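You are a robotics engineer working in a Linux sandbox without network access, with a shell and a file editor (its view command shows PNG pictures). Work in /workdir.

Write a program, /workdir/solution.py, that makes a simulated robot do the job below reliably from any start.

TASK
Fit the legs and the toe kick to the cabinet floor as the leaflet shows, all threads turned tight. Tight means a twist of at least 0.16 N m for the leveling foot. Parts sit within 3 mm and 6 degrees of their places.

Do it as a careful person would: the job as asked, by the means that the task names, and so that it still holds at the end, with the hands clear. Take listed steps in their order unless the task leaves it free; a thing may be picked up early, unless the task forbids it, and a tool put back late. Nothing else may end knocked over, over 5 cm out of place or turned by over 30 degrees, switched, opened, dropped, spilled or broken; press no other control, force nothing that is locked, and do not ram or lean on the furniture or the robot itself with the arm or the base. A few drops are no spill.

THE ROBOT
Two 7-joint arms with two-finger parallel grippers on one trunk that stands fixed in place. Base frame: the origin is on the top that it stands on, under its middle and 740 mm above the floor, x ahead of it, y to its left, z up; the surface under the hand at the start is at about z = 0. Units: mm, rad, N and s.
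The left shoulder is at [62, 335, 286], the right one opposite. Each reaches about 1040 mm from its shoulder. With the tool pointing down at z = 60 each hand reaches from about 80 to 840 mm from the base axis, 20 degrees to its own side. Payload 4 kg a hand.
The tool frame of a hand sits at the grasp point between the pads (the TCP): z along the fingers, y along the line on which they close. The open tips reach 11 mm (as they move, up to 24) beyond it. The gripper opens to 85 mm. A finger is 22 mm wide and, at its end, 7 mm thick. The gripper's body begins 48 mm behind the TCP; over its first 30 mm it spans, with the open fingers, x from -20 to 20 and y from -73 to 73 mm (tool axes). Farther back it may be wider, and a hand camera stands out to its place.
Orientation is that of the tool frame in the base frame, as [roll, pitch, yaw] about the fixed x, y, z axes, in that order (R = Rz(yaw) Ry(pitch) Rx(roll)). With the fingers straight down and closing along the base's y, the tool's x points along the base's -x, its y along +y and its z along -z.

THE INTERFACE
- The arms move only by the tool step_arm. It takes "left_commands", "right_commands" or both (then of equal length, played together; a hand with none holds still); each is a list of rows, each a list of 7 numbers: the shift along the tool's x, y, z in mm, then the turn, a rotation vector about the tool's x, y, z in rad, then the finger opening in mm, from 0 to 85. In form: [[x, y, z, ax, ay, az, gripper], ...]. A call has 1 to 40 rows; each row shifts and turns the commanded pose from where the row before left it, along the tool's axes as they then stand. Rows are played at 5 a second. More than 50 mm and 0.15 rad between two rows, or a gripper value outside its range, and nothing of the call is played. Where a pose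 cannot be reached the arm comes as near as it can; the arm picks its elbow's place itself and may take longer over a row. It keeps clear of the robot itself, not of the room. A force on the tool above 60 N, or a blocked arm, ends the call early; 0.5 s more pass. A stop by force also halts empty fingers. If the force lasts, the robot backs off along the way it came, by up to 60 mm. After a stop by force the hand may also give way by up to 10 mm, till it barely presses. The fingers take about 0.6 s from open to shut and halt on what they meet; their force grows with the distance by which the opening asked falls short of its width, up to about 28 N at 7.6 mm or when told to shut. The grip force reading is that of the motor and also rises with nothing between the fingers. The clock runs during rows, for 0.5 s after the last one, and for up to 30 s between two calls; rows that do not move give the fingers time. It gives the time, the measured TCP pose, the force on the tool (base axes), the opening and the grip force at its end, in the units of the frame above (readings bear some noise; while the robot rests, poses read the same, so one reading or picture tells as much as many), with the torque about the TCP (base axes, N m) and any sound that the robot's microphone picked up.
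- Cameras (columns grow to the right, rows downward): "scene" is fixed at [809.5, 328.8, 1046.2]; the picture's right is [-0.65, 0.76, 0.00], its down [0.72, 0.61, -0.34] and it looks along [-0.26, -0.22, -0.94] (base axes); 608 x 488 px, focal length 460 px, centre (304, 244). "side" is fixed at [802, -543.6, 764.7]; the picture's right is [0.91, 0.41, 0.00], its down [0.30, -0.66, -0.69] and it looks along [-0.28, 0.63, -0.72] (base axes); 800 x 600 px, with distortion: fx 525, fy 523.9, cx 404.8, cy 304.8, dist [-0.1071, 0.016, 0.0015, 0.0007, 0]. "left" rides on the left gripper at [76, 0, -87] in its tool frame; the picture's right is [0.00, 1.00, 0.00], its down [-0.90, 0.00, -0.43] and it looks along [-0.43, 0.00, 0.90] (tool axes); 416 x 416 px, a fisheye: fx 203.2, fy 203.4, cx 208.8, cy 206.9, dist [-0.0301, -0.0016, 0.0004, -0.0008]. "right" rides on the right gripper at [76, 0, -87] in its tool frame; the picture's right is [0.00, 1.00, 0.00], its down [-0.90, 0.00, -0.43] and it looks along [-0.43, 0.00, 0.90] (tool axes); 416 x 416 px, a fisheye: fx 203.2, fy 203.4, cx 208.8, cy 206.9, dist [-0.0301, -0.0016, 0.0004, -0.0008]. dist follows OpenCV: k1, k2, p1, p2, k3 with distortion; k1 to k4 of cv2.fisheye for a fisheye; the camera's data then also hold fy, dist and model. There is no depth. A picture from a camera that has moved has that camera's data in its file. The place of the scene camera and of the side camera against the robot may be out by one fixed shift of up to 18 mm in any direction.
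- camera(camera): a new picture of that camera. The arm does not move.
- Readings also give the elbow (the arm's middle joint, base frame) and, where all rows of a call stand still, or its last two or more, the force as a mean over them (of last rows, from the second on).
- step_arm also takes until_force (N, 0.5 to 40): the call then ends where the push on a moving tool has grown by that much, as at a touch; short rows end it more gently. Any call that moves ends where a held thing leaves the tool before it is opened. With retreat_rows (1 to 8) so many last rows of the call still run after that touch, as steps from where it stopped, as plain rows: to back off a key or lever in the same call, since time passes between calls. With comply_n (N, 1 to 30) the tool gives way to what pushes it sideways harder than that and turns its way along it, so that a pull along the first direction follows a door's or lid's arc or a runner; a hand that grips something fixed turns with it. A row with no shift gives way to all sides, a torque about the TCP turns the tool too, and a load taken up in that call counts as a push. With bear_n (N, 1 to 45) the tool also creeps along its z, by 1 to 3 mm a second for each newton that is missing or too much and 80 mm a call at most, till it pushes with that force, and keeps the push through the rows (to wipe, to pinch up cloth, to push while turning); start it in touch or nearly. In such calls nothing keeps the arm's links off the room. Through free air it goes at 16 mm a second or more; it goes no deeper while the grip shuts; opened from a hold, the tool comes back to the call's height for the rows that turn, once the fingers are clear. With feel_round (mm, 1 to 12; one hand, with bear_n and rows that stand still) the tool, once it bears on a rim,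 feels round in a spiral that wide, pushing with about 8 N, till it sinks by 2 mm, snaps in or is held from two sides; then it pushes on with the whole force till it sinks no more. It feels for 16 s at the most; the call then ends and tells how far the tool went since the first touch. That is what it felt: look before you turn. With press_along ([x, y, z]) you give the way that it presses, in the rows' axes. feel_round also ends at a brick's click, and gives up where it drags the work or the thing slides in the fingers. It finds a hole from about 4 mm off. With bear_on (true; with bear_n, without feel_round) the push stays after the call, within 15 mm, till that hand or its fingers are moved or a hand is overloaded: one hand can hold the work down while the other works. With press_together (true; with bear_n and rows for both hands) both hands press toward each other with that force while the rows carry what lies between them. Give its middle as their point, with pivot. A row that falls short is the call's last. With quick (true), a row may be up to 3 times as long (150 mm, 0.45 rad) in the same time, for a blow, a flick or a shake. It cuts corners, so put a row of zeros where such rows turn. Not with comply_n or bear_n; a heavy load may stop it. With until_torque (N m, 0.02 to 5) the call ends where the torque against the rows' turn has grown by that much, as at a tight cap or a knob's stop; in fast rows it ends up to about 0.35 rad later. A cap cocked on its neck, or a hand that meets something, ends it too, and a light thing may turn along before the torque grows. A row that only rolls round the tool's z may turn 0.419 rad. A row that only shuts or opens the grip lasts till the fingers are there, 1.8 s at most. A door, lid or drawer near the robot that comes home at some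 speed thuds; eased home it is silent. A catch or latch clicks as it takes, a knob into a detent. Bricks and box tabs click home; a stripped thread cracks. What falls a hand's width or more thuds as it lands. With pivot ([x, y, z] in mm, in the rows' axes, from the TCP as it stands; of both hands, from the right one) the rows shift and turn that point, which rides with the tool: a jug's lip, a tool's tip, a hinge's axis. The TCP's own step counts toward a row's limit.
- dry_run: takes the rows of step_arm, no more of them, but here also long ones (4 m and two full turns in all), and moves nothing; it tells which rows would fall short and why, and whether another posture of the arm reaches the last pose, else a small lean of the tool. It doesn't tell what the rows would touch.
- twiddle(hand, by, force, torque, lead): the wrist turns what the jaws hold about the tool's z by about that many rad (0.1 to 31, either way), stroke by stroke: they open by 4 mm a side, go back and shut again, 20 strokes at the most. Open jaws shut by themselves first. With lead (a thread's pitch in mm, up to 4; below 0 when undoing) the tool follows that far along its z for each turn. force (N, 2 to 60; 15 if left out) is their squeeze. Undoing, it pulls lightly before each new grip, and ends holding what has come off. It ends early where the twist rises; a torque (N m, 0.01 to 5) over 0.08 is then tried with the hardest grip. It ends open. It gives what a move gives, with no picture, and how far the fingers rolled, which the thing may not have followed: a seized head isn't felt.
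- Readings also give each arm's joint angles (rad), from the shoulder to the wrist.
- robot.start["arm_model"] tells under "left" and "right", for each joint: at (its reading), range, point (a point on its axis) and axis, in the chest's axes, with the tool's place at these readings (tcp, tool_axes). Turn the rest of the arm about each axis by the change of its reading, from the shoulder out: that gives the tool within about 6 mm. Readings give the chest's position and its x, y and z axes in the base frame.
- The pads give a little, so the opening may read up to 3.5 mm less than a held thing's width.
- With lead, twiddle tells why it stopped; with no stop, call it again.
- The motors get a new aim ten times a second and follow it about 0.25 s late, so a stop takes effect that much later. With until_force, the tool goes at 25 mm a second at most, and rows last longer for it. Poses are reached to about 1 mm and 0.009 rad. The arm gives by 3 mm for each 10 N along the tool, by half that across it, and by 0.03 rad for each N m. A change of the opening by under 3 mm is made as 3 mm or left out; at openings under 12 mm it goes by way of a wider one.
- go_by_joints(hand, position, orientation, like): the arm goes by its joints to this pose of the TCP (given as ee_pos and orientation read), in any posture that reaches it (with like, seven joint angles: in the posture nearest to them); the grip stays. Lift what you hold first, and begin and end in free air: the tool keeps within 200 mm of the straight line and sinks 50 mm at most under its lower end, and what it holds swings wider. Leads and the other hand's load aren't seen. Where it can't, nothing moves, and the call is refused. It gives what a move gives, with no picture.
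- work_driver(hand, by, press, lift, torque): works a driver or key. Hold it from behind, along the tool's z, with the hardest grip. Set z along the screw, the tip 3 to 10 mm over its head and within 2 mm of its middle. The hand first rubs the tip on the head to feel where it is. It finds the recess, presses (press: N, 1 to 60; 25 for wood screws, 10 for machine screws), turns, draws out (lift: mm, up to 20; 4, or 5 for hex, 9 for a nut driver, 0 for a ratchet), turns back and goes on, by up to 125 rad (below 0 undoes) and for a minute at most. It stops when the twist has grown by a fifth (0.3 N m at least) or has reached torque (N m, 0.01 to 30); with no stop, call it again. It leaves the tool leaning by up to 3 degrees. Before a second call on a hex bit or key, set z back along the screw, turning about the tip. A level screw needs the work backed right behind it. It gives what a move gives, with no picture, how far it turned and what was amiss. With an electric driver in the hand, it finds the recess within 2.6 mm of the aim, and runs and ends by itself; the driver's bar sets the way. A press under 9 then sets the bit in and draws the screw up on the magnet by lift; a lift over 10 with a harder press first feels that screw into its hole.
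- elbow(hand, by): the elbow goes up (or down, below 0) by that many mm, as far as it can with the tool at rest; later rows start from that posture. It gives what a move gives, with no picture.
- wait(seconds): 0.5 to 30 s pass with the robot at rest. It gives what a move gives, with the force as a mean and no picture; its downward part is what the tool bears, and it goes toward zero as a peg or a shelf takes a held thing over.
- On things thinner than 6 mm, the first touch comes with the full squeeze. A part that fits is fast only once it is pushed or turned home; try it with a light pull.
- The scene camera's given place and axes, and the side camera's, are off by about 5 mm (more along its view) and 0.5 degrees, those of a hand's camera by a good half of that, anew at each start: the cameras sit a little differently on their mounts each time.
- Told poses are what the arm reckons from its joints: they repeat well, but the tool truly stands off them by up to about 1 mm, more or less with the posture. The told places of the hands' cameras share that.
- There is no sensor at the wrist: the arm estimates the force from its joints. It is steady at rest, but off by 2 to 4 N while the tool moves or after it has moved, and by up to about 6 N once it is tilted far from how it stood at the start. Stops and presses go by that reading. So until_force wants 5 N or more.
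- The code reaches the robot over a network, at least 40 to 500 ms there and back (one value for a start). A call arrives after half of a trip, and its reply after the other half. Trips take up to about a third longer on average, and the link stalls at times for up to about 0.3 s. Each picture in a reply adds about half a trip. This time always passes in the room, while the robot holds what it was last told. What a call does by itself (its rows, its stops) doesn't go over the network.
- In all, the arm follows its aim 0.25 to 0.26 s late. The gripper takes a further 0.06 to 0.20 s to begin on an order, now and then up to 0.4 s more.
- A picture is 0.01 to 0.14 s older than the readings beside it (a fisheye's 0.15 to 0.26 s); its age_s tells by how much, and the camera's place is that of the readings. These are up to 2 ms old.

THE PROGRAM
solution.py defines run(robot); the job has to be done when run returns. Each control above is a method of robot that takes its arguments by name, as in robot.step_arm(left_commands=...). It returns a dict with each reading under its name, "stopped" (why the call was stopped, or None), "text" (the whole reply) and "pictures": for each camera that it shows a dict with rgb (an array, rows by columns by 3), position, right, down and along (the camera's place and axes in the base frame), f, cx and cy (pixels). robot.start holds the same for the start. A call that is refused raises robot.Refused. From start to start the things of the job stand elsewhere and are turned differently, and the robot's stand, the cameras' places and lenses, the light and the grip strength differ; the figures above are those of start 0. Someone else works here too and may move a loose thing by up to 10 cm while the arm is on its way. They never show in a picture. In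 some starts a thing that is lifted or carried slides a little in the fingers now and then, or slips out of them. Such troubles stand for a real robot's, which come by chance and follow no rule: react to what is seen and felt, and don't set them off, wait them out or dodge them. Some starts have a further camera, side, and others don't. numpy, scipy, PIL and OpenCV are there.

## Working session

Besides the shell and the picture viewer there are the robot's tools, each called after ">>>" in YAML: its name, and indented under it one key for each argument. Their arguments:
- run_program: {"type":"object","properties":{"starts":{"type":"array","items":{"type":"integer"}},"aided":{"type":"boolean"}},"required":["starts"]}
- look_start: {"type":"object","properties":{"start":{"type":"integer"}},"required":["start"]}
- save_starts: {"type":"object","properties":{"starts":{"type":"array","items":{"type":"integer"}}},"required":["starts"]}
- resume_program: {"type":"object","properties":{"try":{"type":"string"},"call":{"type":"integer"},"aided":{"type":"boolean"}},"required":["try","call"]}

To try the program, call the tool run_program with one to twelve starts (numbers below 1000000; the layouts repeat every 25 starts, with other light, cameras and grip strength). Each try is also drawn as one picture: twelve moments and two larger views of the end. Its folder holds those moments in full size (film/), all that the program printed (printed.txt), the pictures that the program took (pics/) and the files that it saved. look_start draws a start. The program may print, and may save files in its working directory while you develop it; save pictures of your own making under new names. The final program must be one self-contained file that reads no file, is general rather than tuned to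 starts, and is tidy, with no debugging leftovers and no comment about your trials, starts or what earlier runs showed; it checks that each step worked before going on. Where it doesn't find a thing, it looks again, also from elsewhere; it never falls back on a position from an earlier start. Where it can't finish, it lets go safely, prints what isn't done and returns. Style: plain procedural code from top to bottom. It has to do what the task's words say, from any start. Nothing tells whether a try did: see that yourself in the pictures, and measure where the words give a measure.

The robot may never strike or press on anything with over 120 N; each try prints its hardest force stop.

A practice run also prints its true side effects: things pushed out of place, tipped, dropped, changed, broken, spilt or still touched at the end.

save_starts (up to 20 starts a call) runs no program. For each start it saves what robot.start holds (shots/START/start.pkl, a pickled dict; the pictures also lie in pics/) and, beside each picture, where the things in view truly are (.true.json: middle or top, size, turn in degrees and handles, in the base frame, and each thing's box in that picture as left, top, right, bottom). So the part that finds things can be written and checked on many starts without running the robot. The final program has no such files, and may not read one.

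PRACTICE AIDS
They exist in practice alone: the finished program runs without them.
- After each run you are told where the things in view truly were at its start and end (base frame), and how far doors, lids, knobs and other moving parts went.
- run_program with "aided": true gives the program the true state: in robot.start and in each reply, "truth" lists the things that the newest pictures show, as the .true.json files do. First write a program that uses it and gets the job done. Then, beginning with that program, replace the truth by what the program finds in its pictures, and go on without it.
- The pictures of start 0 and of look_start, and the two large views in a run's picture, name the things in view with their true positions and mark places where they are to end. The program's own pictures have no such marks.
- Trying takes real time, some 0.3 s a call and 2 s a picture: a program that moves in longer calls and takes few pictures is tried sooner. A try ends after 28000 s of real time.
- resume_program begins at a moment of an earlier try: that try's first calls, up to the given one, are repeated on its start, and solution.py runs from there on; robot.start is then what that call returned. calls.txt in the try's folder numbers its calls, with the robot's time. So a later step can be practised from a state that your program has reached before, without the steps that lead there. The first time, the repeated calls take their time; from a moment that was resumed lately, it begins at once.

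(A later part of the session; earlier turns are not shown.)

```bash
cd /workdir; cat src/a_geometry.py src/b_things.py src/c_sight.py
```

```text
"""Fits the legs and the toe kick to a cabinet floor.

Order of the leaflet: four leg tubes into the sockets, two rings over the tubes of the toe kick
side, four leveling feet screwed tight, the toe kick board hooked into the rings.

Every thing is a model made of convex solids. The hand cameras find the models in their pictures;
the same models tell which grips are free. Lengths are in mm, and a pose is a 4 x 4 matrix.
"""
import functools
import itertools

import cv2
import numpy as np
from numpy.linalg import inv as inverse
from scipy import ndimage
from scipy.spatial.transform import Rotation

X, Y, Z = np.eye(3)
HANDS = ("left", "right")


# ---------------------------------------------------------------- poses

def frame(place=(0, 0, 0), turn=(0, 0, 0)):
    """The pose with this place and this rotation vector."""
    pose = np.eye(4)
    pose[:3, :3] = cv2.Rodrigues(np.array(turn, float))[0]
    pose[:3, 3] = place
    return pose


def turned(axis, degrees):
    return frame(turn=np.asarray(axis) * np.radians(degrees))


def apply(pose, points):
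    return np.asarray(points, float) @ pose[:3, :3].T + pose[:3, 3]


def unit(vectors):
    return vectors / (np.linalg.norm(vectors, axis=-1, keepdims=True) + 1e-12)


def apart(first, second):
    """The level distance between two places."""
    return np.linalg.norm(np.subtract(first, second)[..., :2], axis=-1)


def rotation_vector(matrix):
    return Rotation.from_matrix(matrix[:3, :3]).as_rotvec()


def swing(start, end):
    """The rotation vector of the shortest turn from one direction to another."""
    axis = np.cross(start, end)
    if np.linalg.norm(axis) < 1e-9:
        axis = np.cross(start, X if abs(start[0]) < 0.9 else Y) * 1e-9
    return axis / np.linalg.norm(axis) * np.arctan2(np.linalg.norm(axis), start @ end)


def yaw_of(pose):
    return np.degrees(np.arctan2(pose[1, 0] - pose[0, 1], pose[0, 0] + pose[1, 1]))


def tilt_of(pose):
    return np.degrees(np.arccos(np.clip(pose[2, 2], -1, 1)))


# ---------------------------------------------------------------- models

def rectangle(x0, x1, y0, y1):
    return np.array([[x0, y0], [x1, y0], [x1, y1], [x0, y1]], float)


def circle(radius, corners=24):
    angles = np.arange(corners) * 2 * np.pi / corners
    return radius * np.stack([np.cos(angles), np.sin(angles)], 1)


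def edge_samples(starts, ends, first, second, spacing):
    """Rows of: point, direction of its edge, and the two vectors that belong to that edge."""
    rows = []
    for a, b, u, v in zip(starts, ends, first, second):
        count = int(np.linalg.norm(b - a) / spacing + 0.987)
        points = a + (np.arange(count)[:, None] + 0.5) / max(count, 1) * (b - a)
        rows.append(np.hstack([points, np.tile(np.r_[unit(b - a), u, v], (count, 1))]))
    return np.vstack(rows).reshape(-1, 4, 3)


def prism(outline, z0, z1, pose=np.eye(4), spacing=2.5):
    """A convex solid: an anticlockwise outline drawn up from z0 to z1, then put at the pose."""
    count = len(outline)
    low, high = (apply(pose, np.c_[outline, np.full(count, z)]) for z in (z0, z1))
    up = np.tile(pose[:3, 2], (count, 1))
    sides = unit(np.cross(np.roll(low, -1, 0) - low, up))
    normals = np.vstack([sides, up[0], -up[0]])
    edges = edge_samples(np.vstack([low, high, low]),
                         np.vstack([np.roll(low, -1, 0), np.roll(high, -1, 0), high]),
                         np.vstack([sides, sides, sides]),
                         np.vstack([-up, up, np.roll(sides, 1, 0)]), spacing)
    corners = np.vstack([low, high])
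    radius = np.linalg.norm(corners - corners.mean(0), axis=1).max()
    return {"normals": normals, "offsets": (corners @ normals.T).max(0), "edges": edges,
            "hull": np.vstack([corners, edges[::4, 0]]) if radius > 50 else corners,
            "middle": corners.mean(0), "radius": radius}


def opening_rim(outline, z, pose=np.eye(4), spacing=2.0):
    """The rim of a dark opening in a face that looks along the pose's z."""
    points = apply(pose, np.c_[outline, np.full(len(outline), z)])
    ends = np.roll(points, -1, 0)
    up = np.tile(pose[:3, 2], (len(points), 1))
    return edge_samples(points, ends, up, unit(np.cross(ends - points, up)), spacing)


def model(solids, rims=(), contrast="light", dark=True):
    """Solids, rims of openings in them, the map that outlines them, and whether they are dark in it."""
    hull = np.vstack([solid["hull"] for solid in solids])
    ends = np.cumsum([len(solid["hull"]) for solid in solids])
    middle = (hull.min(0) + hull.max(0)) / 2
    return {"solids": list(solids), "edges": np.vstack([solid["edges"] for solid in solids]),
            "rims": np.vstack(list(rims) + [np.zeros((0, 4, 3))]), "contrast": contrast, "dark": dark,
            "hull": hull, "spans": list(zip(np.r_[0, ends[:-1]], ends)), "middle": middle,
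            "radius": np.linalg.norm(hull - middle, axis=1).max()}


def distance_to(shape, pose, points):
    """How far each point lies outside the shape (at least); below zero inside it."""
    local = apply(inverse(pose), points)
    return np.min([(local @ solid["normals"].T - solid["offsets"]).max(-1)
                   for solid in shape["solids"]], axis=0)


def entry_of_rays(shape, pose, origin, ends):
    """The share of the way from origin to each end at which the ray meets the shape, or inf."""
    back = inverse(pose)
    origin = apply(back, origin)
    rays = apply(back, ends) - origin
    squares = (rays * rays).sum(1)
    entry = np.full(len(rays), np.inf)
    for solid in shape["solids"]:
        towards = solid["middle"] - origin
        near = np.nonzero(towards @ towards - np.maximum(rays @ towards, 0) ** 2 / squares
                          < solid["radius"] ** 2)[0]
        if len(near):
            rates = rays[near] @ solid["normals"].T + 1e-12
            shares = (solid["offsets"] - solid["normals"] @ origin) / rates
            first = np.where(rates < 0, shares, 0).max(1).clip(0)
            last = np.where(rates > 0, shares, np.inf).min(1)
            entry[near] = np.minimum(entry[near], np.where(first < last, first, np.inf))
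    return entry


# ---------------------------------------------------------------- the things of the job

SOCKETS = [(72, 105), (72, -105), (-72, 105), (-72, -105)]      # the first two: toe kick side
PANEL_TOP, SOCKET_TOP, TUBE_LENGTH, FOOT_LENGTH, BOARD_HEIGHT = 18, 40, 90, 42, 85
THREAD, TONGUE = 12, 14.5           # how far a foot screws in, and a tongue goes into its slot
SLOT = (29.7, 0, 20)                # the mouth of a ring's slot


def socket_solids(x, y):
    at = frame((x, y, 0))
    solids = [prism(rectangle(-22, 35.6 if x > 0 else 22, -22, 22), PANEL_TOP, SOCKET_TOP, at),
              prism(rectangle(-12, 12, -36, 36), PANEL_TOP, 21, at)]
    if x > 0:
        solids += [prism(rectangle(24, 35.6, side - 2.6, side + 2.6), 30, 46, at)
                   for side in (-19.4, 19.4)]
    return solids


def lobes():
    """Six pointed bars whose ends are the twelve lobes of a foot's head."""
    half = np.array([[21.8, -5.5], [24.3, -1], [24.3, 1], [21.8, 5.5]])
    return [prism(np.vstack([half, -half]), 28.5, 41.3, turned(Z, angle)) for angle in range(0, 180, 30)]


def ring_wall():
    """Twelve pieces that leave the bore open."""
    arc = circle(1)[:3]
    return [prism(np.vstack([20.5 * arc, 16.8 * arc[[2, 0]]]), 0, 20, turned(Z, angle))
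            for angle in range(0, 360, 30)]


def hook_solids(y):
    """Plate, bridge and tongue."""
    return [prism(rectangle(-7.6, -6, y - 13.5, y + 13.5), 42, 66.5, spacing=1.5),
            prism(rectangle(-15.5, -6, y - 9.2, y + 9.2), 43, 51.4, spacing=1.5),
            prism(rectangle(-15.5, -11.9, y - 9.2, y + 9.2), 27.5, 51.4, spacing=1.5)]


SLAB = prism(rectangle(-6, 6, -150, 150), 0, BOARD_HEIGHT, spacing=4)
LUG, SLOT_RIM = prism(rectangle(17.5, 35.4, -15.1, 15.1), 0, 20), opening_rim(rectangle(27, 32.4, -10.7, 10.7), 20)
SHAPES = {
    "tube": model([prism(rectangle(-10.8, 10.8, -10.8, 10.8), 0, 22, spacing=1.2),
                   prism(circle(15.9), 22, TUBE_LENGTH)], [opening_rim(circle(10.3), TUBE_LENGTH)]),
    "ring": model([prism(circle(20.5), 0, 20), LUG], [SLOT_RIM, opening_rim(circle(16.6), 20)], "woody"),
    "held ring": model(ring_wall() + [LUG], [SLOT_RIM], "backdrop"),
    "foot": model([prism(circle(9.4, 16), 0, 29), prism(circle(19.5, 12), 29, FOOT_LENGTH)] + lobes()),
    "slab": model([SLAB]),
    "hooks": model(hook_solids(105) + hook_solids(-105), contrast="bright"),
    "board": model([SLAB] + hook_solids(105) + hook_solids(-105), contrast="blue", dark=False),
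    "sockets": model(sum((socket_solids(x, y) for x, y in SOCKETS), [])),
    "floor": model([prism(rectangle(-130, 130, -150, 150), 0, PANEL_TOP, spacing=8)]
                   + sum((socket_solids(x, y) for x, y in SOCKETS), [])),
    "rack": model([prism(rectangle(-150, 150, -130, 130), 0, 34, spacing=8),
                   prism(rectangle(-124, -96, -66, 46), 34, 52, spacing=200)], dark=False),
    "stand": model([prism(rectangle(-95, 95, -100, 100), 0, 20, spacing=8)], dark=False),
    "leaflet": model([prism(np.array([[-96, 0], [97, 0], [-96, 266]]), -210, 210, turned(X, 90), 12)],
                     dark=False),
    "arm base": model([prism(circle(52, 12), 0, 340, spacing=100)]),
}
FLAT_TOPS = {"floor": PANEL_TOP, "rack": 34, "stand": 20}
TALL_THINGS = ("board", "leaflet", "arm base")
# How a part can rest: its tilt, how deep it stands in a hole, and the odds of that.
RESTS = {"tube": [(0, 0, 1), (0, 16, 1), (90, 0, 1), (180, 0, 0.8)], "ring": [(0, 0, 1), (90, 0, 0.8)],
         "foot": [(0, 0, 1), (0, 28, 1), (61, 0, 1), (90, 0, 1), (180, 0, 0.9)],
         "board": [(0, 0, 1), (90, 0, 0.9), (-80, 0, 0.9)]}
# The places on a part that a look at it is aimed at.
MARKS = {"tube": [(0, 0, 45)], "ring": [(20, 0, 20)], "foot": [(0, 0, 30)],
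         "board": [(-16, 105, 52), (-16, -105, 52)]}
LIKE_TURNS = {"tube": (0, 22, 45, 67), "foot": (0, 10, 20)}
# How a part can sit round or in a tube: how far along it and how tilted, and the headings that differ.
ON_LEG = {"ring": ([(25, 0), (42, 0), (62, 0), (82, 0), (82, 16), (82, -16)], range(0, 360, 15)),
          "foot": ([(74, 0)], (0, 10, 20))}
DARK_PARTS = {"tube": "tube", "ring": "ring", "foot": "foot", "floor": "sockets", "board": "hooks"}


# ---------------------------------------------------------------- the gripper

def finger_tip(opening):
    """How far the finger tips reach beyond the TCP."""
    return np.sqrt(57.5 ** 2 - (opening / 2 - 5.7) ** 2) - 33.2


@functools.lru_cache(maxsize=None)
def gripper_shape(opening):
    """The gripper with its wrist and camera in the tool frame, at an opening in whole mm."""
    tip, pad = finger_tip(opening), opening / 2
    joint = np.array([pad + 7.5, tip - 44.3])
    closing = np.arcsin(36.8 / 57.5) - np.arcsin((pad - 5.7) / 57.5)
    crank = np.array([30.6, -84]) + 31.8 * np.array([np.cos(closing - 0.13), np.sin(closing - 0.13)])
    pins = np.array([joint, joint + (18.2, -6.8), crank, (30.6, -84), (13, -77.5)])
    links = (pins[:, None] + circle(7, 8)).reshape(-1, 2)
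    finger = np.array([[pad, tip], [pad + 7.5, tip], [pad + 14, tip - 38], [pad, tip - 42]])
    across = np.array([[0, 0, 1, 0], [1, 0, 0, 0], [0, 1, 0, 0], [0, 0, 0, 1]], float)
    solids = []
    for side in (1, -1):
        for outline, half in ((finger, 11), (links, 20)):
            hull = cv2.convexHull((outline * (side, 1)).astype(np.float32))[:, 0].astype(float)
            solids.append(prism(hull, -half, half, across, 6))
    solids.append(prism(circle(1, 12) * (38, 44), -140, -63, spacing=12))
    seen = model(solids)
    solids += [prism(rectangle(40, 100, -24, 24), -122, -72, spacing=8),        # camera and bracket
               prism(rectangle(20, 80, -8, 8), -122, -72, spacing=15),
               prism(rectangle(40, 100, -46, 46), -165, -128, spacing=12),      # housing behind it
               prism(rectangle(-59, -30, -17, 17), -118, -74, spacing=8),       # box opposite to it
               prism(circle(50, 12), -260, -125, spacing=30), prism(circle(72, 12), -350, -260, spacing=30)]
    return {"seen": seen, "whole": model(solids), "points": model(solids)["edges"][:, 0]}


SHAPES["gripper"] = gripper_shape(85)["whole"]


# ---------------------------------------------------------------- pictures

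def project(view, points, camera=None):
    """Where points lie in a hand camera's fisheye picture."""
    camera = view["camera"] if camera is None else camera
    local = (points - camera[:3, 3]) @ camera[:3, :3]
    off_axis = np.hypot(local[..., 0], local[..., 1]) + 1e-9
    angle = np.minimum(np.arctan2(off_axis, local[..., 2]), 1.5)
    k, square = view["dist"], angle * angle
    scale = angle * (1 + square * (k[0] + square * (k[1] + square * (k[2] + square * k[3])))) / off_axis
    return local[..., :2] * scale[..., None] * view["focal"] + view["centre"]


def sample(image, pixels, smooth=cv2.INTER_LINEAR):
    """The image's values at a two-dimensional array of pixels; zero outside it."""
    return cv2.remap(image, pixels.astype(np.float32), None, smooth)


def paint(mask, view, shape, pose, lowest=-np.inf):
    """Fills the shape's silhouette into a mask, without what lies under the lowest height."""
    points = apply(pose, shape["hull"])
    points[:, 2] = np.maximum(points[:, 2], lowest)
    pixels = np.round(project(view, points) * 16).astype(np.int32)
    for first, last in shape["spans"]:
        cv2.fillConvexPoly(mask, cv2.convexHull(pixels[first:last]), 1, cv2.LINE_8, 4)
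    return mask


def widened(mask, pixels):
    return cv2.dilate(mask, cv2.getStructuringElement(cv2.MORPH_ELLIPSE, (2 * pixels + 1,) * 2))


def view_of(picture, hand, tool, opening):
    told = frame(picture["position"])
    axes = np.stack([picture["right"], picture["down"], picture["along"]], 1)
    told[:3, :3] = Rotation.from_matrix(axes).as_matrix()
    return {"hand": hand, "told": told, "camera": told, "tool": tool, "opening": opening,
            "rgb": picture["rgb"], "dist": np.array(picture["dist"], float),
            "focal": np.array([picture["f"], picture.get("fy", picture["f"])], float),
            "centre": np.array([picture["cx"], picture["cy"]], float)}


def unhidden(view, margin):
    """The pixels inside the lens circle that the own gripper leaves free."""
    height, width = view["rgb"].shape[:2]
    gripper = gripper_shape(int(np.clip(round(view["opening"]), 0, 85)))["seen"]
    hidden = widened(paint(np.zeros((height, width), np.uint8), view, gripper, view["tool"]), margin)
    rows, columns = np.ogrid[:height, :width]
    return (hidden == 0) & (np.hypot(columns - width / 2, rows - height / 2) < 0.475 * width)


def wood_colour(views):
    """The colour that this camera gives the table's wood."""
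    spots = np.stack(np.meshgrid(np.arange(200, 680, 10), np.arange(-520, 520, 10), [0]), -1)[:, :, 0]
    colours = []
    for view in views:
        pixels = project(view, spots)
        colours.append(sample(view["rgb"], pixels)[sample(unhidden(view, 12).astype(np.uint8), pixels) > 0])
    colours = np.vstack(colours).astype(float)
    warmth = (colours[:, 0] - colours[:, 2]) / (colours[:, 0] + colours[:, 2] + 20)
    return np.median(colours[warmth > np.median(warmth)], axis=0)


def develop(job, view):
    """Adds the camera's true pose and the maps that the searches use, measured against the wood."""
    view["camera"] = view["told"] @ job["mounts"][view["hand"]]
    red, green, blue = np.moveaxis(cv2.GaussianBlur(view["rgb"].astype(np.float32), (0, 0), 0.7)
                                   / job["wood"][view["hand"]].astype(np.float32), 2, 0)
    grey = (blue + 0.02) / (red + 0.02)
    view["bright"], view["blue"] = (red + green + blue) / 3, blue
    view["woody"] = (1.75 * red - blue) / 0.75
    view["light"] = (view["woody"] + view["bright"]) / 2
    view["backdrop"] = view["woody"] + 1.5 * np.clip(view["bright"] - 1.1, 0, 1)
    view["dark"] = (np.clip(np.maximum(0.66 - view["light"], grey - red - 0.54) / 0.2, 0, 1)
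                    * np.clip(0.4 + np.maximum((grey - 1.03) / 0.3, (0.34 - red) / 0.2), 0.3, 1))
    view["pale"] = np.clip((view["light"] - 0.9) / 0.35, 0, 1)
    view["paper"] = np.clip((grey - 1.2) / 0.15, 0, 1)
    view["white"] = np.clip((blue - 1.5) / 0.4, 0, 1) * view["paper"]
    view["orange"] = 0.35 + 0.65 * np.clip((0.93 - grey) / 0.09, 0, 1) * np.clip(red / 0.2 - 2.7, 0, 1)
    view["free"] = unhidden(view, 3).astype(np.float32)
    return view


# ---------------------------------------------------------------- fitting a model to its edges

def outline(shape, pose, view, others):
    """The points of the shape's visible outline and rims (own frame), the way out of it, and
    which of the points belong to the outline."""
    eye = view["camera"][:3, 3]
    own_eye = apply(inverse(pose), eye)
    edges, rims = shape["edges"], shape["rims"]
    facing = np.einsum("nij,nj->ni", edges[:, 2:], edges[:, 0] - own_eye)
    edges = edges[facing[:, 0] * facing[:, 1] < 0]
    rims = rims[(rims[:, 2] * unit(rims[:, 0] - own_eye)).sum(1) < -0.3]
    both = np.vstack([edges, rims])
    points, is_edge = both[:, 0], np.arange(len(both)) < len(edges)
    out = unit(np.cross(both[:, 1], points - own_eye))
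    out *= np.sign((out * (both[:, 3] + both[:, 2] * is_edge[:, None])).sum(1))[:, None]
    pixel = np.linalg.norm(points - own_eye, axis=1, keepdims=True) / view["focal"][0]
    beside = apply(pose, points + 3 * pixel * out)
    good = np.where(is_edge, np.isinf(entry_of_rays(shape, pose, eye, beside))
                    & np.isinf(entry_of_rays(shape, pose, eye, apply(pose, points + 0.3 * out))),
                    entry_of_rays(shape, pose, eye, apply(pose, points)) > 0.995)
    for other in others:
        entry = entry_of_rays(SHAPES[other["kind"]], other["pose"], eye, beside)
        good &= entry > 0.995
        if other["kind"] in DARK_PARTS:
            good &= ~is_edge | np.isinf(entry_of_rays(SHAPES[DARK_PARTS[other["kind"]]],
                                                      other["pose"], eye, beside))
    return points[good], out[good], is_edge[good]


def find_edges(view, shape, points, out, is_edge, reach):
    """Looks along the way out for the step from dark to light. Gives pixel, normal and weight."""
    pixels = project(view, points)
    normals = unit(project(view, points + 0.5 * out) - pixels)
    steps = np.arange(-reach, reach + 0.01, 0.5)
    track = pixels[:, None] + normals[:, None] * steps[:, None]
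    slope = np.gradient(np.where(is_edge[:, None], sample(view[shape["contrast"]], track, cv2.INTER_CUBIC),
                                 sample(view["bright"], track, cv2.INTER_CUBIC)), 0.5, axis=1)
    if not shape["dark"]:
        slope = 2 * np.abs(slope)
    best = (slope * np.exp(-0.5 * (steps / reach) ** 2))[:, 1:-1].argmax(1) + 1
    before, peak, after = (slope[np.arange(len(best)), best + shift] for shift in (-1, 0, 1))
    offset = steps[best] + np.clip(0.25 * (before - after) / np.minimum(before - 2 * peak + after, -1e-6),
                                   -0.5, 0.5)
    free = sample(view["free"], track).min(1) > 0.99
    weight = (peak >= np.maximum(before, after)) * np.clip((peak - 0.025) / 0.06, 0, 1)
    return (pixels + normals * offset[:, None])[free], normals[free], weight[free], free


def solve(shape, poses_at, views, slack, reaches, others=()):
    """Finds the values for which poses_at(values, view) = (camera, thing) fits the edges.

    slack tells how far from zero each value may well be. Also gives the share of the outline
    that lies on an edge in the end.
    """
    slack = np.array(slack, float)
    values, nudges, matched = np.zeros(len(slack)), np.diag(np.minimum(slack * 0.01, 1e-2)), 0
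    for reach in reaches:
        matrix, pull = np.diag(slack ** -2), -values * slack ** -2
        good = total = 0
        for view in views:
            camera, pose = poses_at(values, view)
            moved = dict(view, camera=camera)
            points, out, is_edge = outline(shape, pose, moved, others)
            if len(points) < 4:
                continue
            found, normals, weight, free = find_edges(moved, shape, apply(pose, points),
                                                      out @ pose[:3, :3].T, is_edge, reach)
            misses = np.array([((found - project(view, apply(pose, points[free]), camera)) * normals).sum(1)
                               for camera, pose in (poses_at(values + nudge, view)
                                                    for nudge in [0, *nudges])])
            rates = (misses[0] - misses[1:]) / nudges.diagonal()[:, None]
            good, total = good + (weight * (np.abs(misses[0]) < 1)).sum(), total + len(weight)
            weight = weight / (1 + (5 * misses[0] / reach) ** 2)
            matrix += (rates * weight) @ rates.T
            pull += (rates * weight) @ misses[0]
        values = values + np.linalg.solve(matrix, pull)
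        matched = good / max(total, 30)
    return values, matched


def fit(kind, pose, views, slack, others=(), about=None, reaches=(5, 4, 3, 2.5, 2.5)):
    """Fits a thing's pose. slack: mm along and degrees round the axes of the frame `about`."""
    if about is None:
        about = frame(apply(pose, SHAPES[kind]["middle"]))
    local = inverse(about) @ pose

    def poses_at(values, view):
        return view["camera"], about @ frame(values[:3], np.radians(values[3:])) @ local

    values, matched = solve(SHAPES[kind], poses_at, views, slack, reaches, others)
    return poses_at(values, views[0])[1], matched


def calibrate(job, hand, floor, views):
    """Finds how the hand's camera sits on its mount, together with the floor's pose."""
    def poses_at(values, view):
        return (view["camera"] @ frame(values[:3], np.radians(values[3:6])),
                floor @ frame((*values[6:8], 0), Z * np.radians(values[8])))

    values, matched = solve(SHAPES["sockets"], poses_at, views, [4, 4, 5, 0.4, 0.4, 0.4, 15, 15, 5],
                            (9, 8, 6, 4, 3, 2.5, 2.5))
    job["mounts"][hand] = job["mounts"][hand] @ frame(values[:3], np.radians(values[3:6]))
    return poses_at(values, views[0])[1], matched
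```

```bash
cd /workdir; cat src/d_search.py src/e_motion.py
```

```text
# ---------------------------------------------------------------- searching the table

CELL = 5
TABLE = np.stack(np.meshgrid(np.arange(40, 801, CELL), np.arange(-680, 681, CELL), indexing="ij"), -1)


def off_table(places):
    return (places[..., 0] > 745) | (np.abs(places[..., 1]) > 620)


def border(half_x, half_y, out):
    return opening_rim(rectangle(-half_x - out, half_x + out, -half_y - out, half_y + out), 0)[:, 0, :2]


def leaflet_sides(height, half):
    return [(97 - height * 193 / 266, side * half) for side in (1, -1)]


# What a big thing looks like from above: map, height, points, weight.
TEMPLATES = {
    "floor": [("white", 18, border(130, 150, -8), 0.6), ("white", 18, border(130, 150, 8), -0.6),
              ("dark", 34, SOCKETS, 0.3), ("dark", 34, [(102, 105), (102, -105)], 0.15),
              ("dark", 34, [(-102, 105), (-102, -105)], -0.15)],
    "rack": [("pale", 34, border(150, 130, -8), 1), ("pale", 34, border(150, 130, 8), -1),
             ("dark", 34, [(15, 0), (100, 0), (15, -85), (100, -85)], 0.4)],
    "stand": [("pale", 18, border(95, 100, -8), 1), ("pale", 18, border(95, 100, 8), -1),
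              ("dark", 18, [(45, 45), (45, -45), (-45, 45), (-45, -45)], 0.4)],
    "leaflet": [("paper", 5, [(x, y) for y in range(-200, 201, 10)], weight)
                for x, weight in ((90, 0.4), (107, -0.4))]
    + [("paper", height, leaflet_sides(height, half), weight)
       for height in (18, 34, 60, 90, 130) for half, weight in ((205, 0.12), (218, -0.12))],
}


def layer(views, key, height, cells=TABLE):
    """A map of the level at that height: the mean of what the views show there."""
    points = np.dstack([cells, np.full(cells.shape[:2], height)]).astype(np.float32)
    total = weights = 0
    for view in views:
        pixels = project(view, points)
        offset = view["camera"][:3, 3] - points
        weight = sample(view["free"], pixels) * offset[..., 2] ** 2 / (offset * offset).sum(-1)
        total, weights = total + weight * sample(view[key], pixels), weights + weight
    return (total / np.maximum(weights, 1.2)).astype(np.float32)


def find_big(kind, views, things=()):
    """The pose on the table at which a big thing's template fits best, and how well."""
    parts = TEMPLATES[kind] + [("taken", 0, 0.85 * SHAPES[kind]["edges"][::5, 0, :2], -3)]
    layers = {name: layer(views, *name) for name in {part[:2] for part in TEMPLATES[kind]}}
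    layers["taken", 0] = np.any([off_table(TABLE)] + [
        distance_to(SHAPES[thing["kind"]], thing["pose"], np.dstack([TABLE, np.full(TABLE.shape[:2], 5)])) < 0
        for thing in things], axis=0).astype(np.float32)
    best, pose, half = -np.inf, None, 50
    for heading in range(0, 360, 3):
        turn, score = turned(Z, heading), 0
        for key, height, points, weight in parts:
            cells = np.round(np.array(points) @ turn[:2, :2].T / CELL).astype(int) + half
            kernel = np.zeros((2 * half + 1,) * 2, np.float32)
            np.add.at(kernel, tuple(cells.T), weight / len(cells))
            score = score + cv2.filter2D(layers[key, height], -1, kernel, borderType=cv2.BORDER_CONSTANT)
        if score.max() > best:
            best = score.max()
            pose = frame((*TABLE.reshape(-1, 2)[score.argmax()], 0)) @ turn
    pose, _ = fit("sockets" if kind == "floor" else kind, pose, views, [5, 5, 0.01, 0.01, 0.01, 2], things)
    return pose, best


def top_below(things, place):
    """The height of the table, or of the flat thing, under a place."""
    return max([0] + [FLAT_TOPS[thing["kind"]] for thing in things if thing["kind"] in FLAT_TOPS
                      and distance_to(SHAPES[thing["kind"]], thing["pose"], [[*place[:2], 10]])[0] < -6])


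def patches_at(views, things, place, half, key="dark"):
    """Small pictures round a place: +1 where the colour is seen, -1 where it is not, and 0 where
    the place is hidden or a known thing accounts for the colour."""
    size, patches = 80, []
    for view in views:
        towards = place - view["camera"][:3, 3]
        distance = np.linalg.norm(towards)
        camera = frame(view["camera"][:3, 3], swing(Z, towards / distance))
        focal = distance * size / (2 * half)
        spread = (np.dstack(np.meshgrid(np.arange(size), np.arange(size))) - size / 2 + 1e-3) / focal
        angle = np.linalg.norm(spread, axis=2, keepdims=True)
        points = apply(camera, distance * np.dstack([spread / angle * np.sin(angle), np.cos(angle)]))
        pixels = project(view, points)
        known = sample(view["free"], pixels)
        if known[30:50, 30:50].mean() < 0.3 or towards[2] > -0.45 * distance:
            continue
        for thing in things:
            if thing["kind"] in TALL_THINGS:
                known *= entry_of_rays(SHAPES[thing["kind"]], thing["pose"], camera[:3, 3],
                                       points.reshape(-1, 3)).reshape(size, size) > 1
        patch = {"camera": camera, "focal": np.array([focal, focal]), "centre": size / 2,
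                 "dist": np.zeros(4), "distance": distance}
        colour = sample(view[key], pixels)
        if key == "dark":
            explained = np.zeros((size, size), np.uint8)
            for thing in things:
                if thing["kind"] in DARK_PARTS:
                    paint(explained, patch, SHAPES[DARK_PARTS[thing["kind"]]], thing["pose"])
            known *= 1 - widened(explained, 1)
        patches.append(dict(patch, votes=(2 * colour - 1) * known, known=known))
    return sorted(patches, key=lambda patch: patch["distance"])[:8]


def votes_for(kind, pose, patches, lowest=0):
    """The votes under the thing's silhouettes, and the most that there could have been."""
    votes = known = 0
    for patch in patches:
        inside = paint(np.zeros(patch["votes"].shape, np.uint8), patch, SHAPES[kind], pose, lowest) > 0
        votes, known = votes + patch["votes"][inside].sum(), known + patch["known"][inside].sum()
    return votes, known


def climb(kind, pose, patches, lowest, steps, freedoms=(0, 1, 5)):
    """Shifts and turns the thing, by ever smaller steps, for as long as it gains votes."""
    best, nudges = votes_for(kind, pose, patches, lowest)[0], np.eye(6)[list(freedoms)]
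    for step in steps:
        for _ in range(5):
            before = best
            for nudge in np.vstack([nudges, -nudges]) * step:
                middle = apply(pose, SHAPES[kind]["middle"])
                tried = (frame(middle + nudge[:3], nudge[3:] / SHAPES[kind]["radius"])
                         @ frame(-middle) @ pose)
                votes = votes_for(kind, tried, patches, lowest)[0]
                if votes > best and apply(tried, SHAPES[kind]["hull"])[:, 2].min() > -3:
                    best, pose = votes, tried
            if best == before:
                break
    return best, pose


def resting(kind, place, top, heading, tilt, roll=0):
    """The pose of a part that rests on a level, with its middle over the place."""
    shape = SHAPES[kind]
    pose = (turned(Z, heading) @ turned(Y if kind == "board" else X, tilt) @ turned(Z, roll)
            @ frame(-shape["middle"]))
    return frame((*place[:2], top - apply(pose, shape["hull"])[:, 2].min())) @ pose


def turned_like(pose, other):
    """The pose, turned about its own axis as the other one is."""
    return pose @ turned(Z, yaw_of(inverse(pose) @ other))


def refine(kind, pose, views, things, slack=(3, 3, 3, 6, 6, 12), about=None, reaches=(5, 4, 3, 2.5, 2.5)):
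    """Fits a part to its edges, trying the turns about its axis that look alike from afar."""
    if kind == "board":
        return fit(kind, pose, views, np.minimum(slack, (9, 9, 9, 0.2, 0.2, 1.5)), things, about, reaches)
    pose, _ = fit(kind, pose, views, slack, things, about, reaches[:2])
    tries = [(*fit(kind, pose @ turned(Z, angle), views, slack, things, about, reaches[2:]), angle)
             for angle in LIKE_TURNS.get(kind, [0])]
    pose, matched, _ = max(tries, key=lambda tried: tried[1] + 0.02 * (tried[2] == 0))
    for stand in things:        # its square holes hide a tenon, but they also tell how it is turned
        if ((kind, stand["kind"]) == ("tube", "stand") and tilt_of(pose) < 10
                and distance_to(SHAPES["stand"], stand["pose"], apply(pose, [(0, 0, 6)]))[0] < -4):
            pose = turned_like(pose, stand["pose"])
    return pose, matched


def alike(kind, first, second, limit=5):
    """Whether two poses put a part in the same place, whatever a round one's turn about its axis."""
    marks = [(0, 0, 0), (0, 0, 30)] + [(30, 0, 0)] * (kind in ("ring", "board"))
    return np.linalg.norm(apply(first, marks) - apply(second, marks), axis=1).max() < limit


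def identify_on_leg(kind, tube, views, things):
    """The ring round a tube, or the foot in it, if close views show one."""
    poses = [tube["pose"] @ frame((0, 0, along)) @ turned(Z, heading) @ turned(Y, tilt)
             for (along, tilt), heading in itertools.product(*ON_LEG[kind])]
    tries = [fit(kind, pose, views, (1.5, 1.5, 6, 5, 5, 8), things, pose @ frame(SHAPES[kind]["middle"]),
                 (8, 5, 3, 2.5)) for pose in poses if apply(pose, SHAPES[kind]["hull"])[:, 2].min() > -8]
    pose, matched = max(tries, key=lambda tried: tried[1], default=(None, 0))
    return {"kind": kind, "pose": pose} if matched > 0.45 else None


def identify(place, kinds, views, things):
    """The part that best explains the dark patch, or the board's orange one, at a place, or None."""
    patches = patches_at(views, things, place, *((230, "orange") if "board" in kinds else (75, "dark")))
    if len(patches) < 2:
        return None
    top, found = top_below(things, place), []
    for kind in kinds:
        for tilt, sunk, odds in RESTS[kind]:
            headings = range(0, 360, 10) if kind in ("ring", "board") or tilt % 180 else [0]
            poses = [resting(kind, place, top - sunk, heading, tilt) for heading in headings if top >= sunk]
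            for first in range(0, len(poses), 6):
                pose = max(poses[first:first + 6], key=lambda pose: votes_for(kind, pose, patches[:5], top)[0])
                found.append((*climb(kind, pose, patches, top, (8, 4, 2)), kind, odds))
    found.sort(key=lambda item: -item[0] * item[3])
    found = [item for rank, item in enumerate(found)
             if not any(item[2] == other[2] and alike(item[2], item[1], other[1]) for other in found[:rank])]
    found = found[:6] + [(*climb(kind, pose, patches, top, (6, 3, 1.5), range(6)), kind, 0.75)
                         for _, pose, kind, _ in found[:2]]
    best, near = None, sorted(views, key=lambda view: np.linalg.norm(view["camera"][:3, 3] - place))[:8]
    for votes, pose, kind, odds in found:
        if votes < max(0.7 * found[0][0], 150):
            continue
        pose, matched = refine(kind, pose, near, things)
        votes, known = votes_for(kind, pose, patches, top)
        merit = votes * (0.3 + matched) * odds
        if best is None or merit > best["merit"]:
            best = {"kind": kind, "pose": pose, "merit": merit, "matched": matched,
                    "purity": votes / max(known, 1)}
    return best


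def lumps(views, things, cells, key="dark", radius=35):
    """The middles of lumps of a colour that no known thing accounts for, strongest first."""
    heights = np.arange(10, 115 if key == "orange" else 90, 12)
    volume = np.dstack([layer(views, key, height, cells) for height in heights])
    points = np.concatenate(np.broadcast_arrays(cells[:, :, None], heights[:, None] * [1, 1]), -1)[..., :3]
    for thing in things:
        near = np.linalg.norm(points - thing["pose"][:3, 3], axis=-1) < 2 * SHAPES[thing["kind"]]["radius"]
        near &= volume > 0.1
        volume[near] *= distance_to(SHAPES[thing["kind"]], thing["pose"], points[near]) > (
            8 if thing["kind"] not in ("rack", "stand") else 0)
    volume = np.clip(volume - 0.35, 0, 1)
    smooth = ndimage.gaussian_filter(volume.sum(2), 2)
    spots = []
    for cell in np.argwhere((smooth == ndimage.maximum_filter(smooth, radius // 5)) & (smooth > 0.3)):
        place = points[cell[0], cell[1], 0]
        for _ in range(3):
            weights = volume * (apart(points, place) < radius)
            place = np.tensordot(weights, points, 3) / weights.sum()
        spots.append((smooth[tuple(cell)], place))
    return [place for _, place in sorted(spots, key=lambda spot: -spot[0])]


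# ---------------------------------------------------------------- the arms

UPPER_ARM, FOREARM, WRIST_BEHIND = 420.9, 314.3, 309.5
SIDE = {"left": 1, "right": -1}


def pointing_down(place, heading=0.0, lean=0.0):
    """A tool pose with the camera towards the heading; a lean raises the camera's side."""
    return frame(place) @ turned(Z, heading) @ turned(X, 180) @ turned(Y, lean)


def tool_pose(job, hand):
    pose = frame(job["last"][hand + "_ee_pos"])
    pose[:3, :3] = Rotation.from_euler("xyz", job["last"][hand + "_orientation"]).as_matrix()
    return pose


def joints_of(job, hand):
    return np.array(job["last"][hand + "_joint angles"], float)


def arm_of(start, hand):
    told = start["arm_model"][hand]
    chest = frame(start["chest position"])
    chest[:3, :3] = np.array(start["chest axes"]).T
    tool = frame(told["tcp"])
    tool[:3, :3] = Rotation.from_matrix(np.array(told["tool_axes"]).T).as_matrix()
    points = apply(chest, told["point"])
    return {"at": np.array(told["at"]), "range": np.array(told["range"]), "tool": chest @ tool,
            "points": points, "axes": unit(np.array(told["axis"]) @ chest[:3, :3].T),
            "shoulder": np.r_[points[0, :2], points[1, 2]]}


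def forward(arm, joints):
    """The tool's pose at these joint angles."""
    pose = np.eye(4)
    for point, axis, angle in zip(arm["points"], arm["axes"], joints - arm["at"]):
        pose = pose @ frame(point, axis * angle) @ frame(-point)
    return pose @ arm["tool"]


def posture(arm, poses):
    """The joint angles for tool poses, with the elbow straight above the line to the wrist."""
    def dot(a, b):
        return (a * b).sum(-1)

    along, across = poses[..., :3, 2], -poses[..., :3, 1]
    wrist = poses[..., :3, 3] - WRIST_BEHIND * along - arm["shoulder"]
    span, out = np.linalg.norm(wrist, axis=-1), unit(wrist * (1, 1, 0))
    rise = np.arcsin(wrist[..., 2] / span) + np.arccos(
        np.clip((UPPER_ARM ** 2 + span ** 2 - FOREARM ** 2) / (2 * UPPER_ARM * span), -1, 1))
    upper = np.cos(rise)[..., None] * out + np.sin(rise)[..., None] * Z
    fore, elbow_axis = unit(wrist - UPPER_ARM * upper), np.cross(Z, out)
    hinge = unit(np.cross(fore, along))
    side = np.sign(arm["shoulder"][1])
    return np.stack([-side * np.arctan2(out[..., 1], out[..., 0]), np.pi / 2 - rise, 0 * rise,
                     np.arccos(dot(upper, fore).clip(-1, 1)),
                     side * np.arctan2(dot(hinge, np.cross(fore, elbow_axis)), dot(hinge, elbow_axis)),
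                     np.arccos(dot(fore, along).clip(-1, 1)),
                     side * np.arctan2(dot(across, np.cross(along, hinge)), dot(across, hinge))], axis=-1)


def strain(arm, poses):
    """How hard each pose is for the arm: 0 with ease, infinite near a stop or a singular posture."""
    angles = posture(arm, poses)
    angles[..., [0, 4, 6]] = np.abs(angles[..., [0, 4, 6]])
    shares = np.array([(angles[..., joint] - easy) / (limit - easy) for joint, easy, limit in (
        (0, 0.8, 1.3), (1, 0.3, 0.1), (3, 0.9, 0.45), (3, 2.1, 2.42), (4, 0.7, 1.5),
        (5, 0.7, 0.35), (5, 1.7, 1.92), (6, 1.2, 2.7))]).clip(0)
    return np.where(shares.max(0) < 1, (shares ** 2).sum(0), np.inf)


def line(start, end, step):
    """Evenly spaced poses from start to end."""
    shift, turn = end[:3, 3] - start[:3, 3], rotation_vector(end @ inverse(start))
    count = int(max(np.linalg.norm(shift) / step, np.linalg.norm(turn) / 0.12)) + 1
    return [frame(start[:3, 3] + shift * share, turn * share) @ frame(-start[:3, 3]) @ start
            for share in np.arange(1, count + 1) / count]


def order(job, control, **arguments):
    """Gives the robot an order. Returns why it was refused or stopped early, or None."""
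    try:
        job["last"] = getattr(job["robot"], control)(**arguments)
    except job["robot"].Refused as refusal:
        return f"refused: {refusal}"
    return job["last"]["stopped"]


def play(job, hand, poses, opening=None, **options):
    """Moves the tool through the poses. Returns why it stopped early, or None."""
    if opening is not None:
        job["opening"][hand] = float(opening)
    before, rows, stop = tool_pose(job, hand), [], None
    for pose in poses:
        step = inverse(before) @ pose
        rows.append([*step[:3, 3].tolist(), *rotation_vector(step).tolist(), job["opening"][hand]])
        before = pose
    for first in range(0, len(rows), 40):
        stop = stop or order(job, "step_arm", **{hand + "_commands": rows[first:first + 40]}, **options)
    return stop


def move(job, hand, goal, opening=None, step=30, **options):
    """A straight move."""
    return play(job, hand, line(tool_pose(job, hand), goal, step) + ([] if options else [goal]),
                opening, **options)


def swing_to(job, hand, goal, halvings=2):
    """A move by the joints, through free air; in halves if it is refused. Returns why it failed, or None."""
    arm = job["arms"][hand]
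    stop = order(job, "go_by_joints", hand=hand, position=goal[:3, 3].tolist(), like=posture(arm, goal).tolist(),
                 orientation=Rotation.from_matrix(goal[:3, :3]).as_euler("xyz").tolist())
    if halvings and (stop or "").startswith("refused"):
        halfway = forward(arm, (joints_of(job, hand) + posture(arm, goal)) / 2)
        return swing_to(job, hand, halfway, halvings - 1) or swing_to(job, hand, goal, halvings - 1)
    return stop
```

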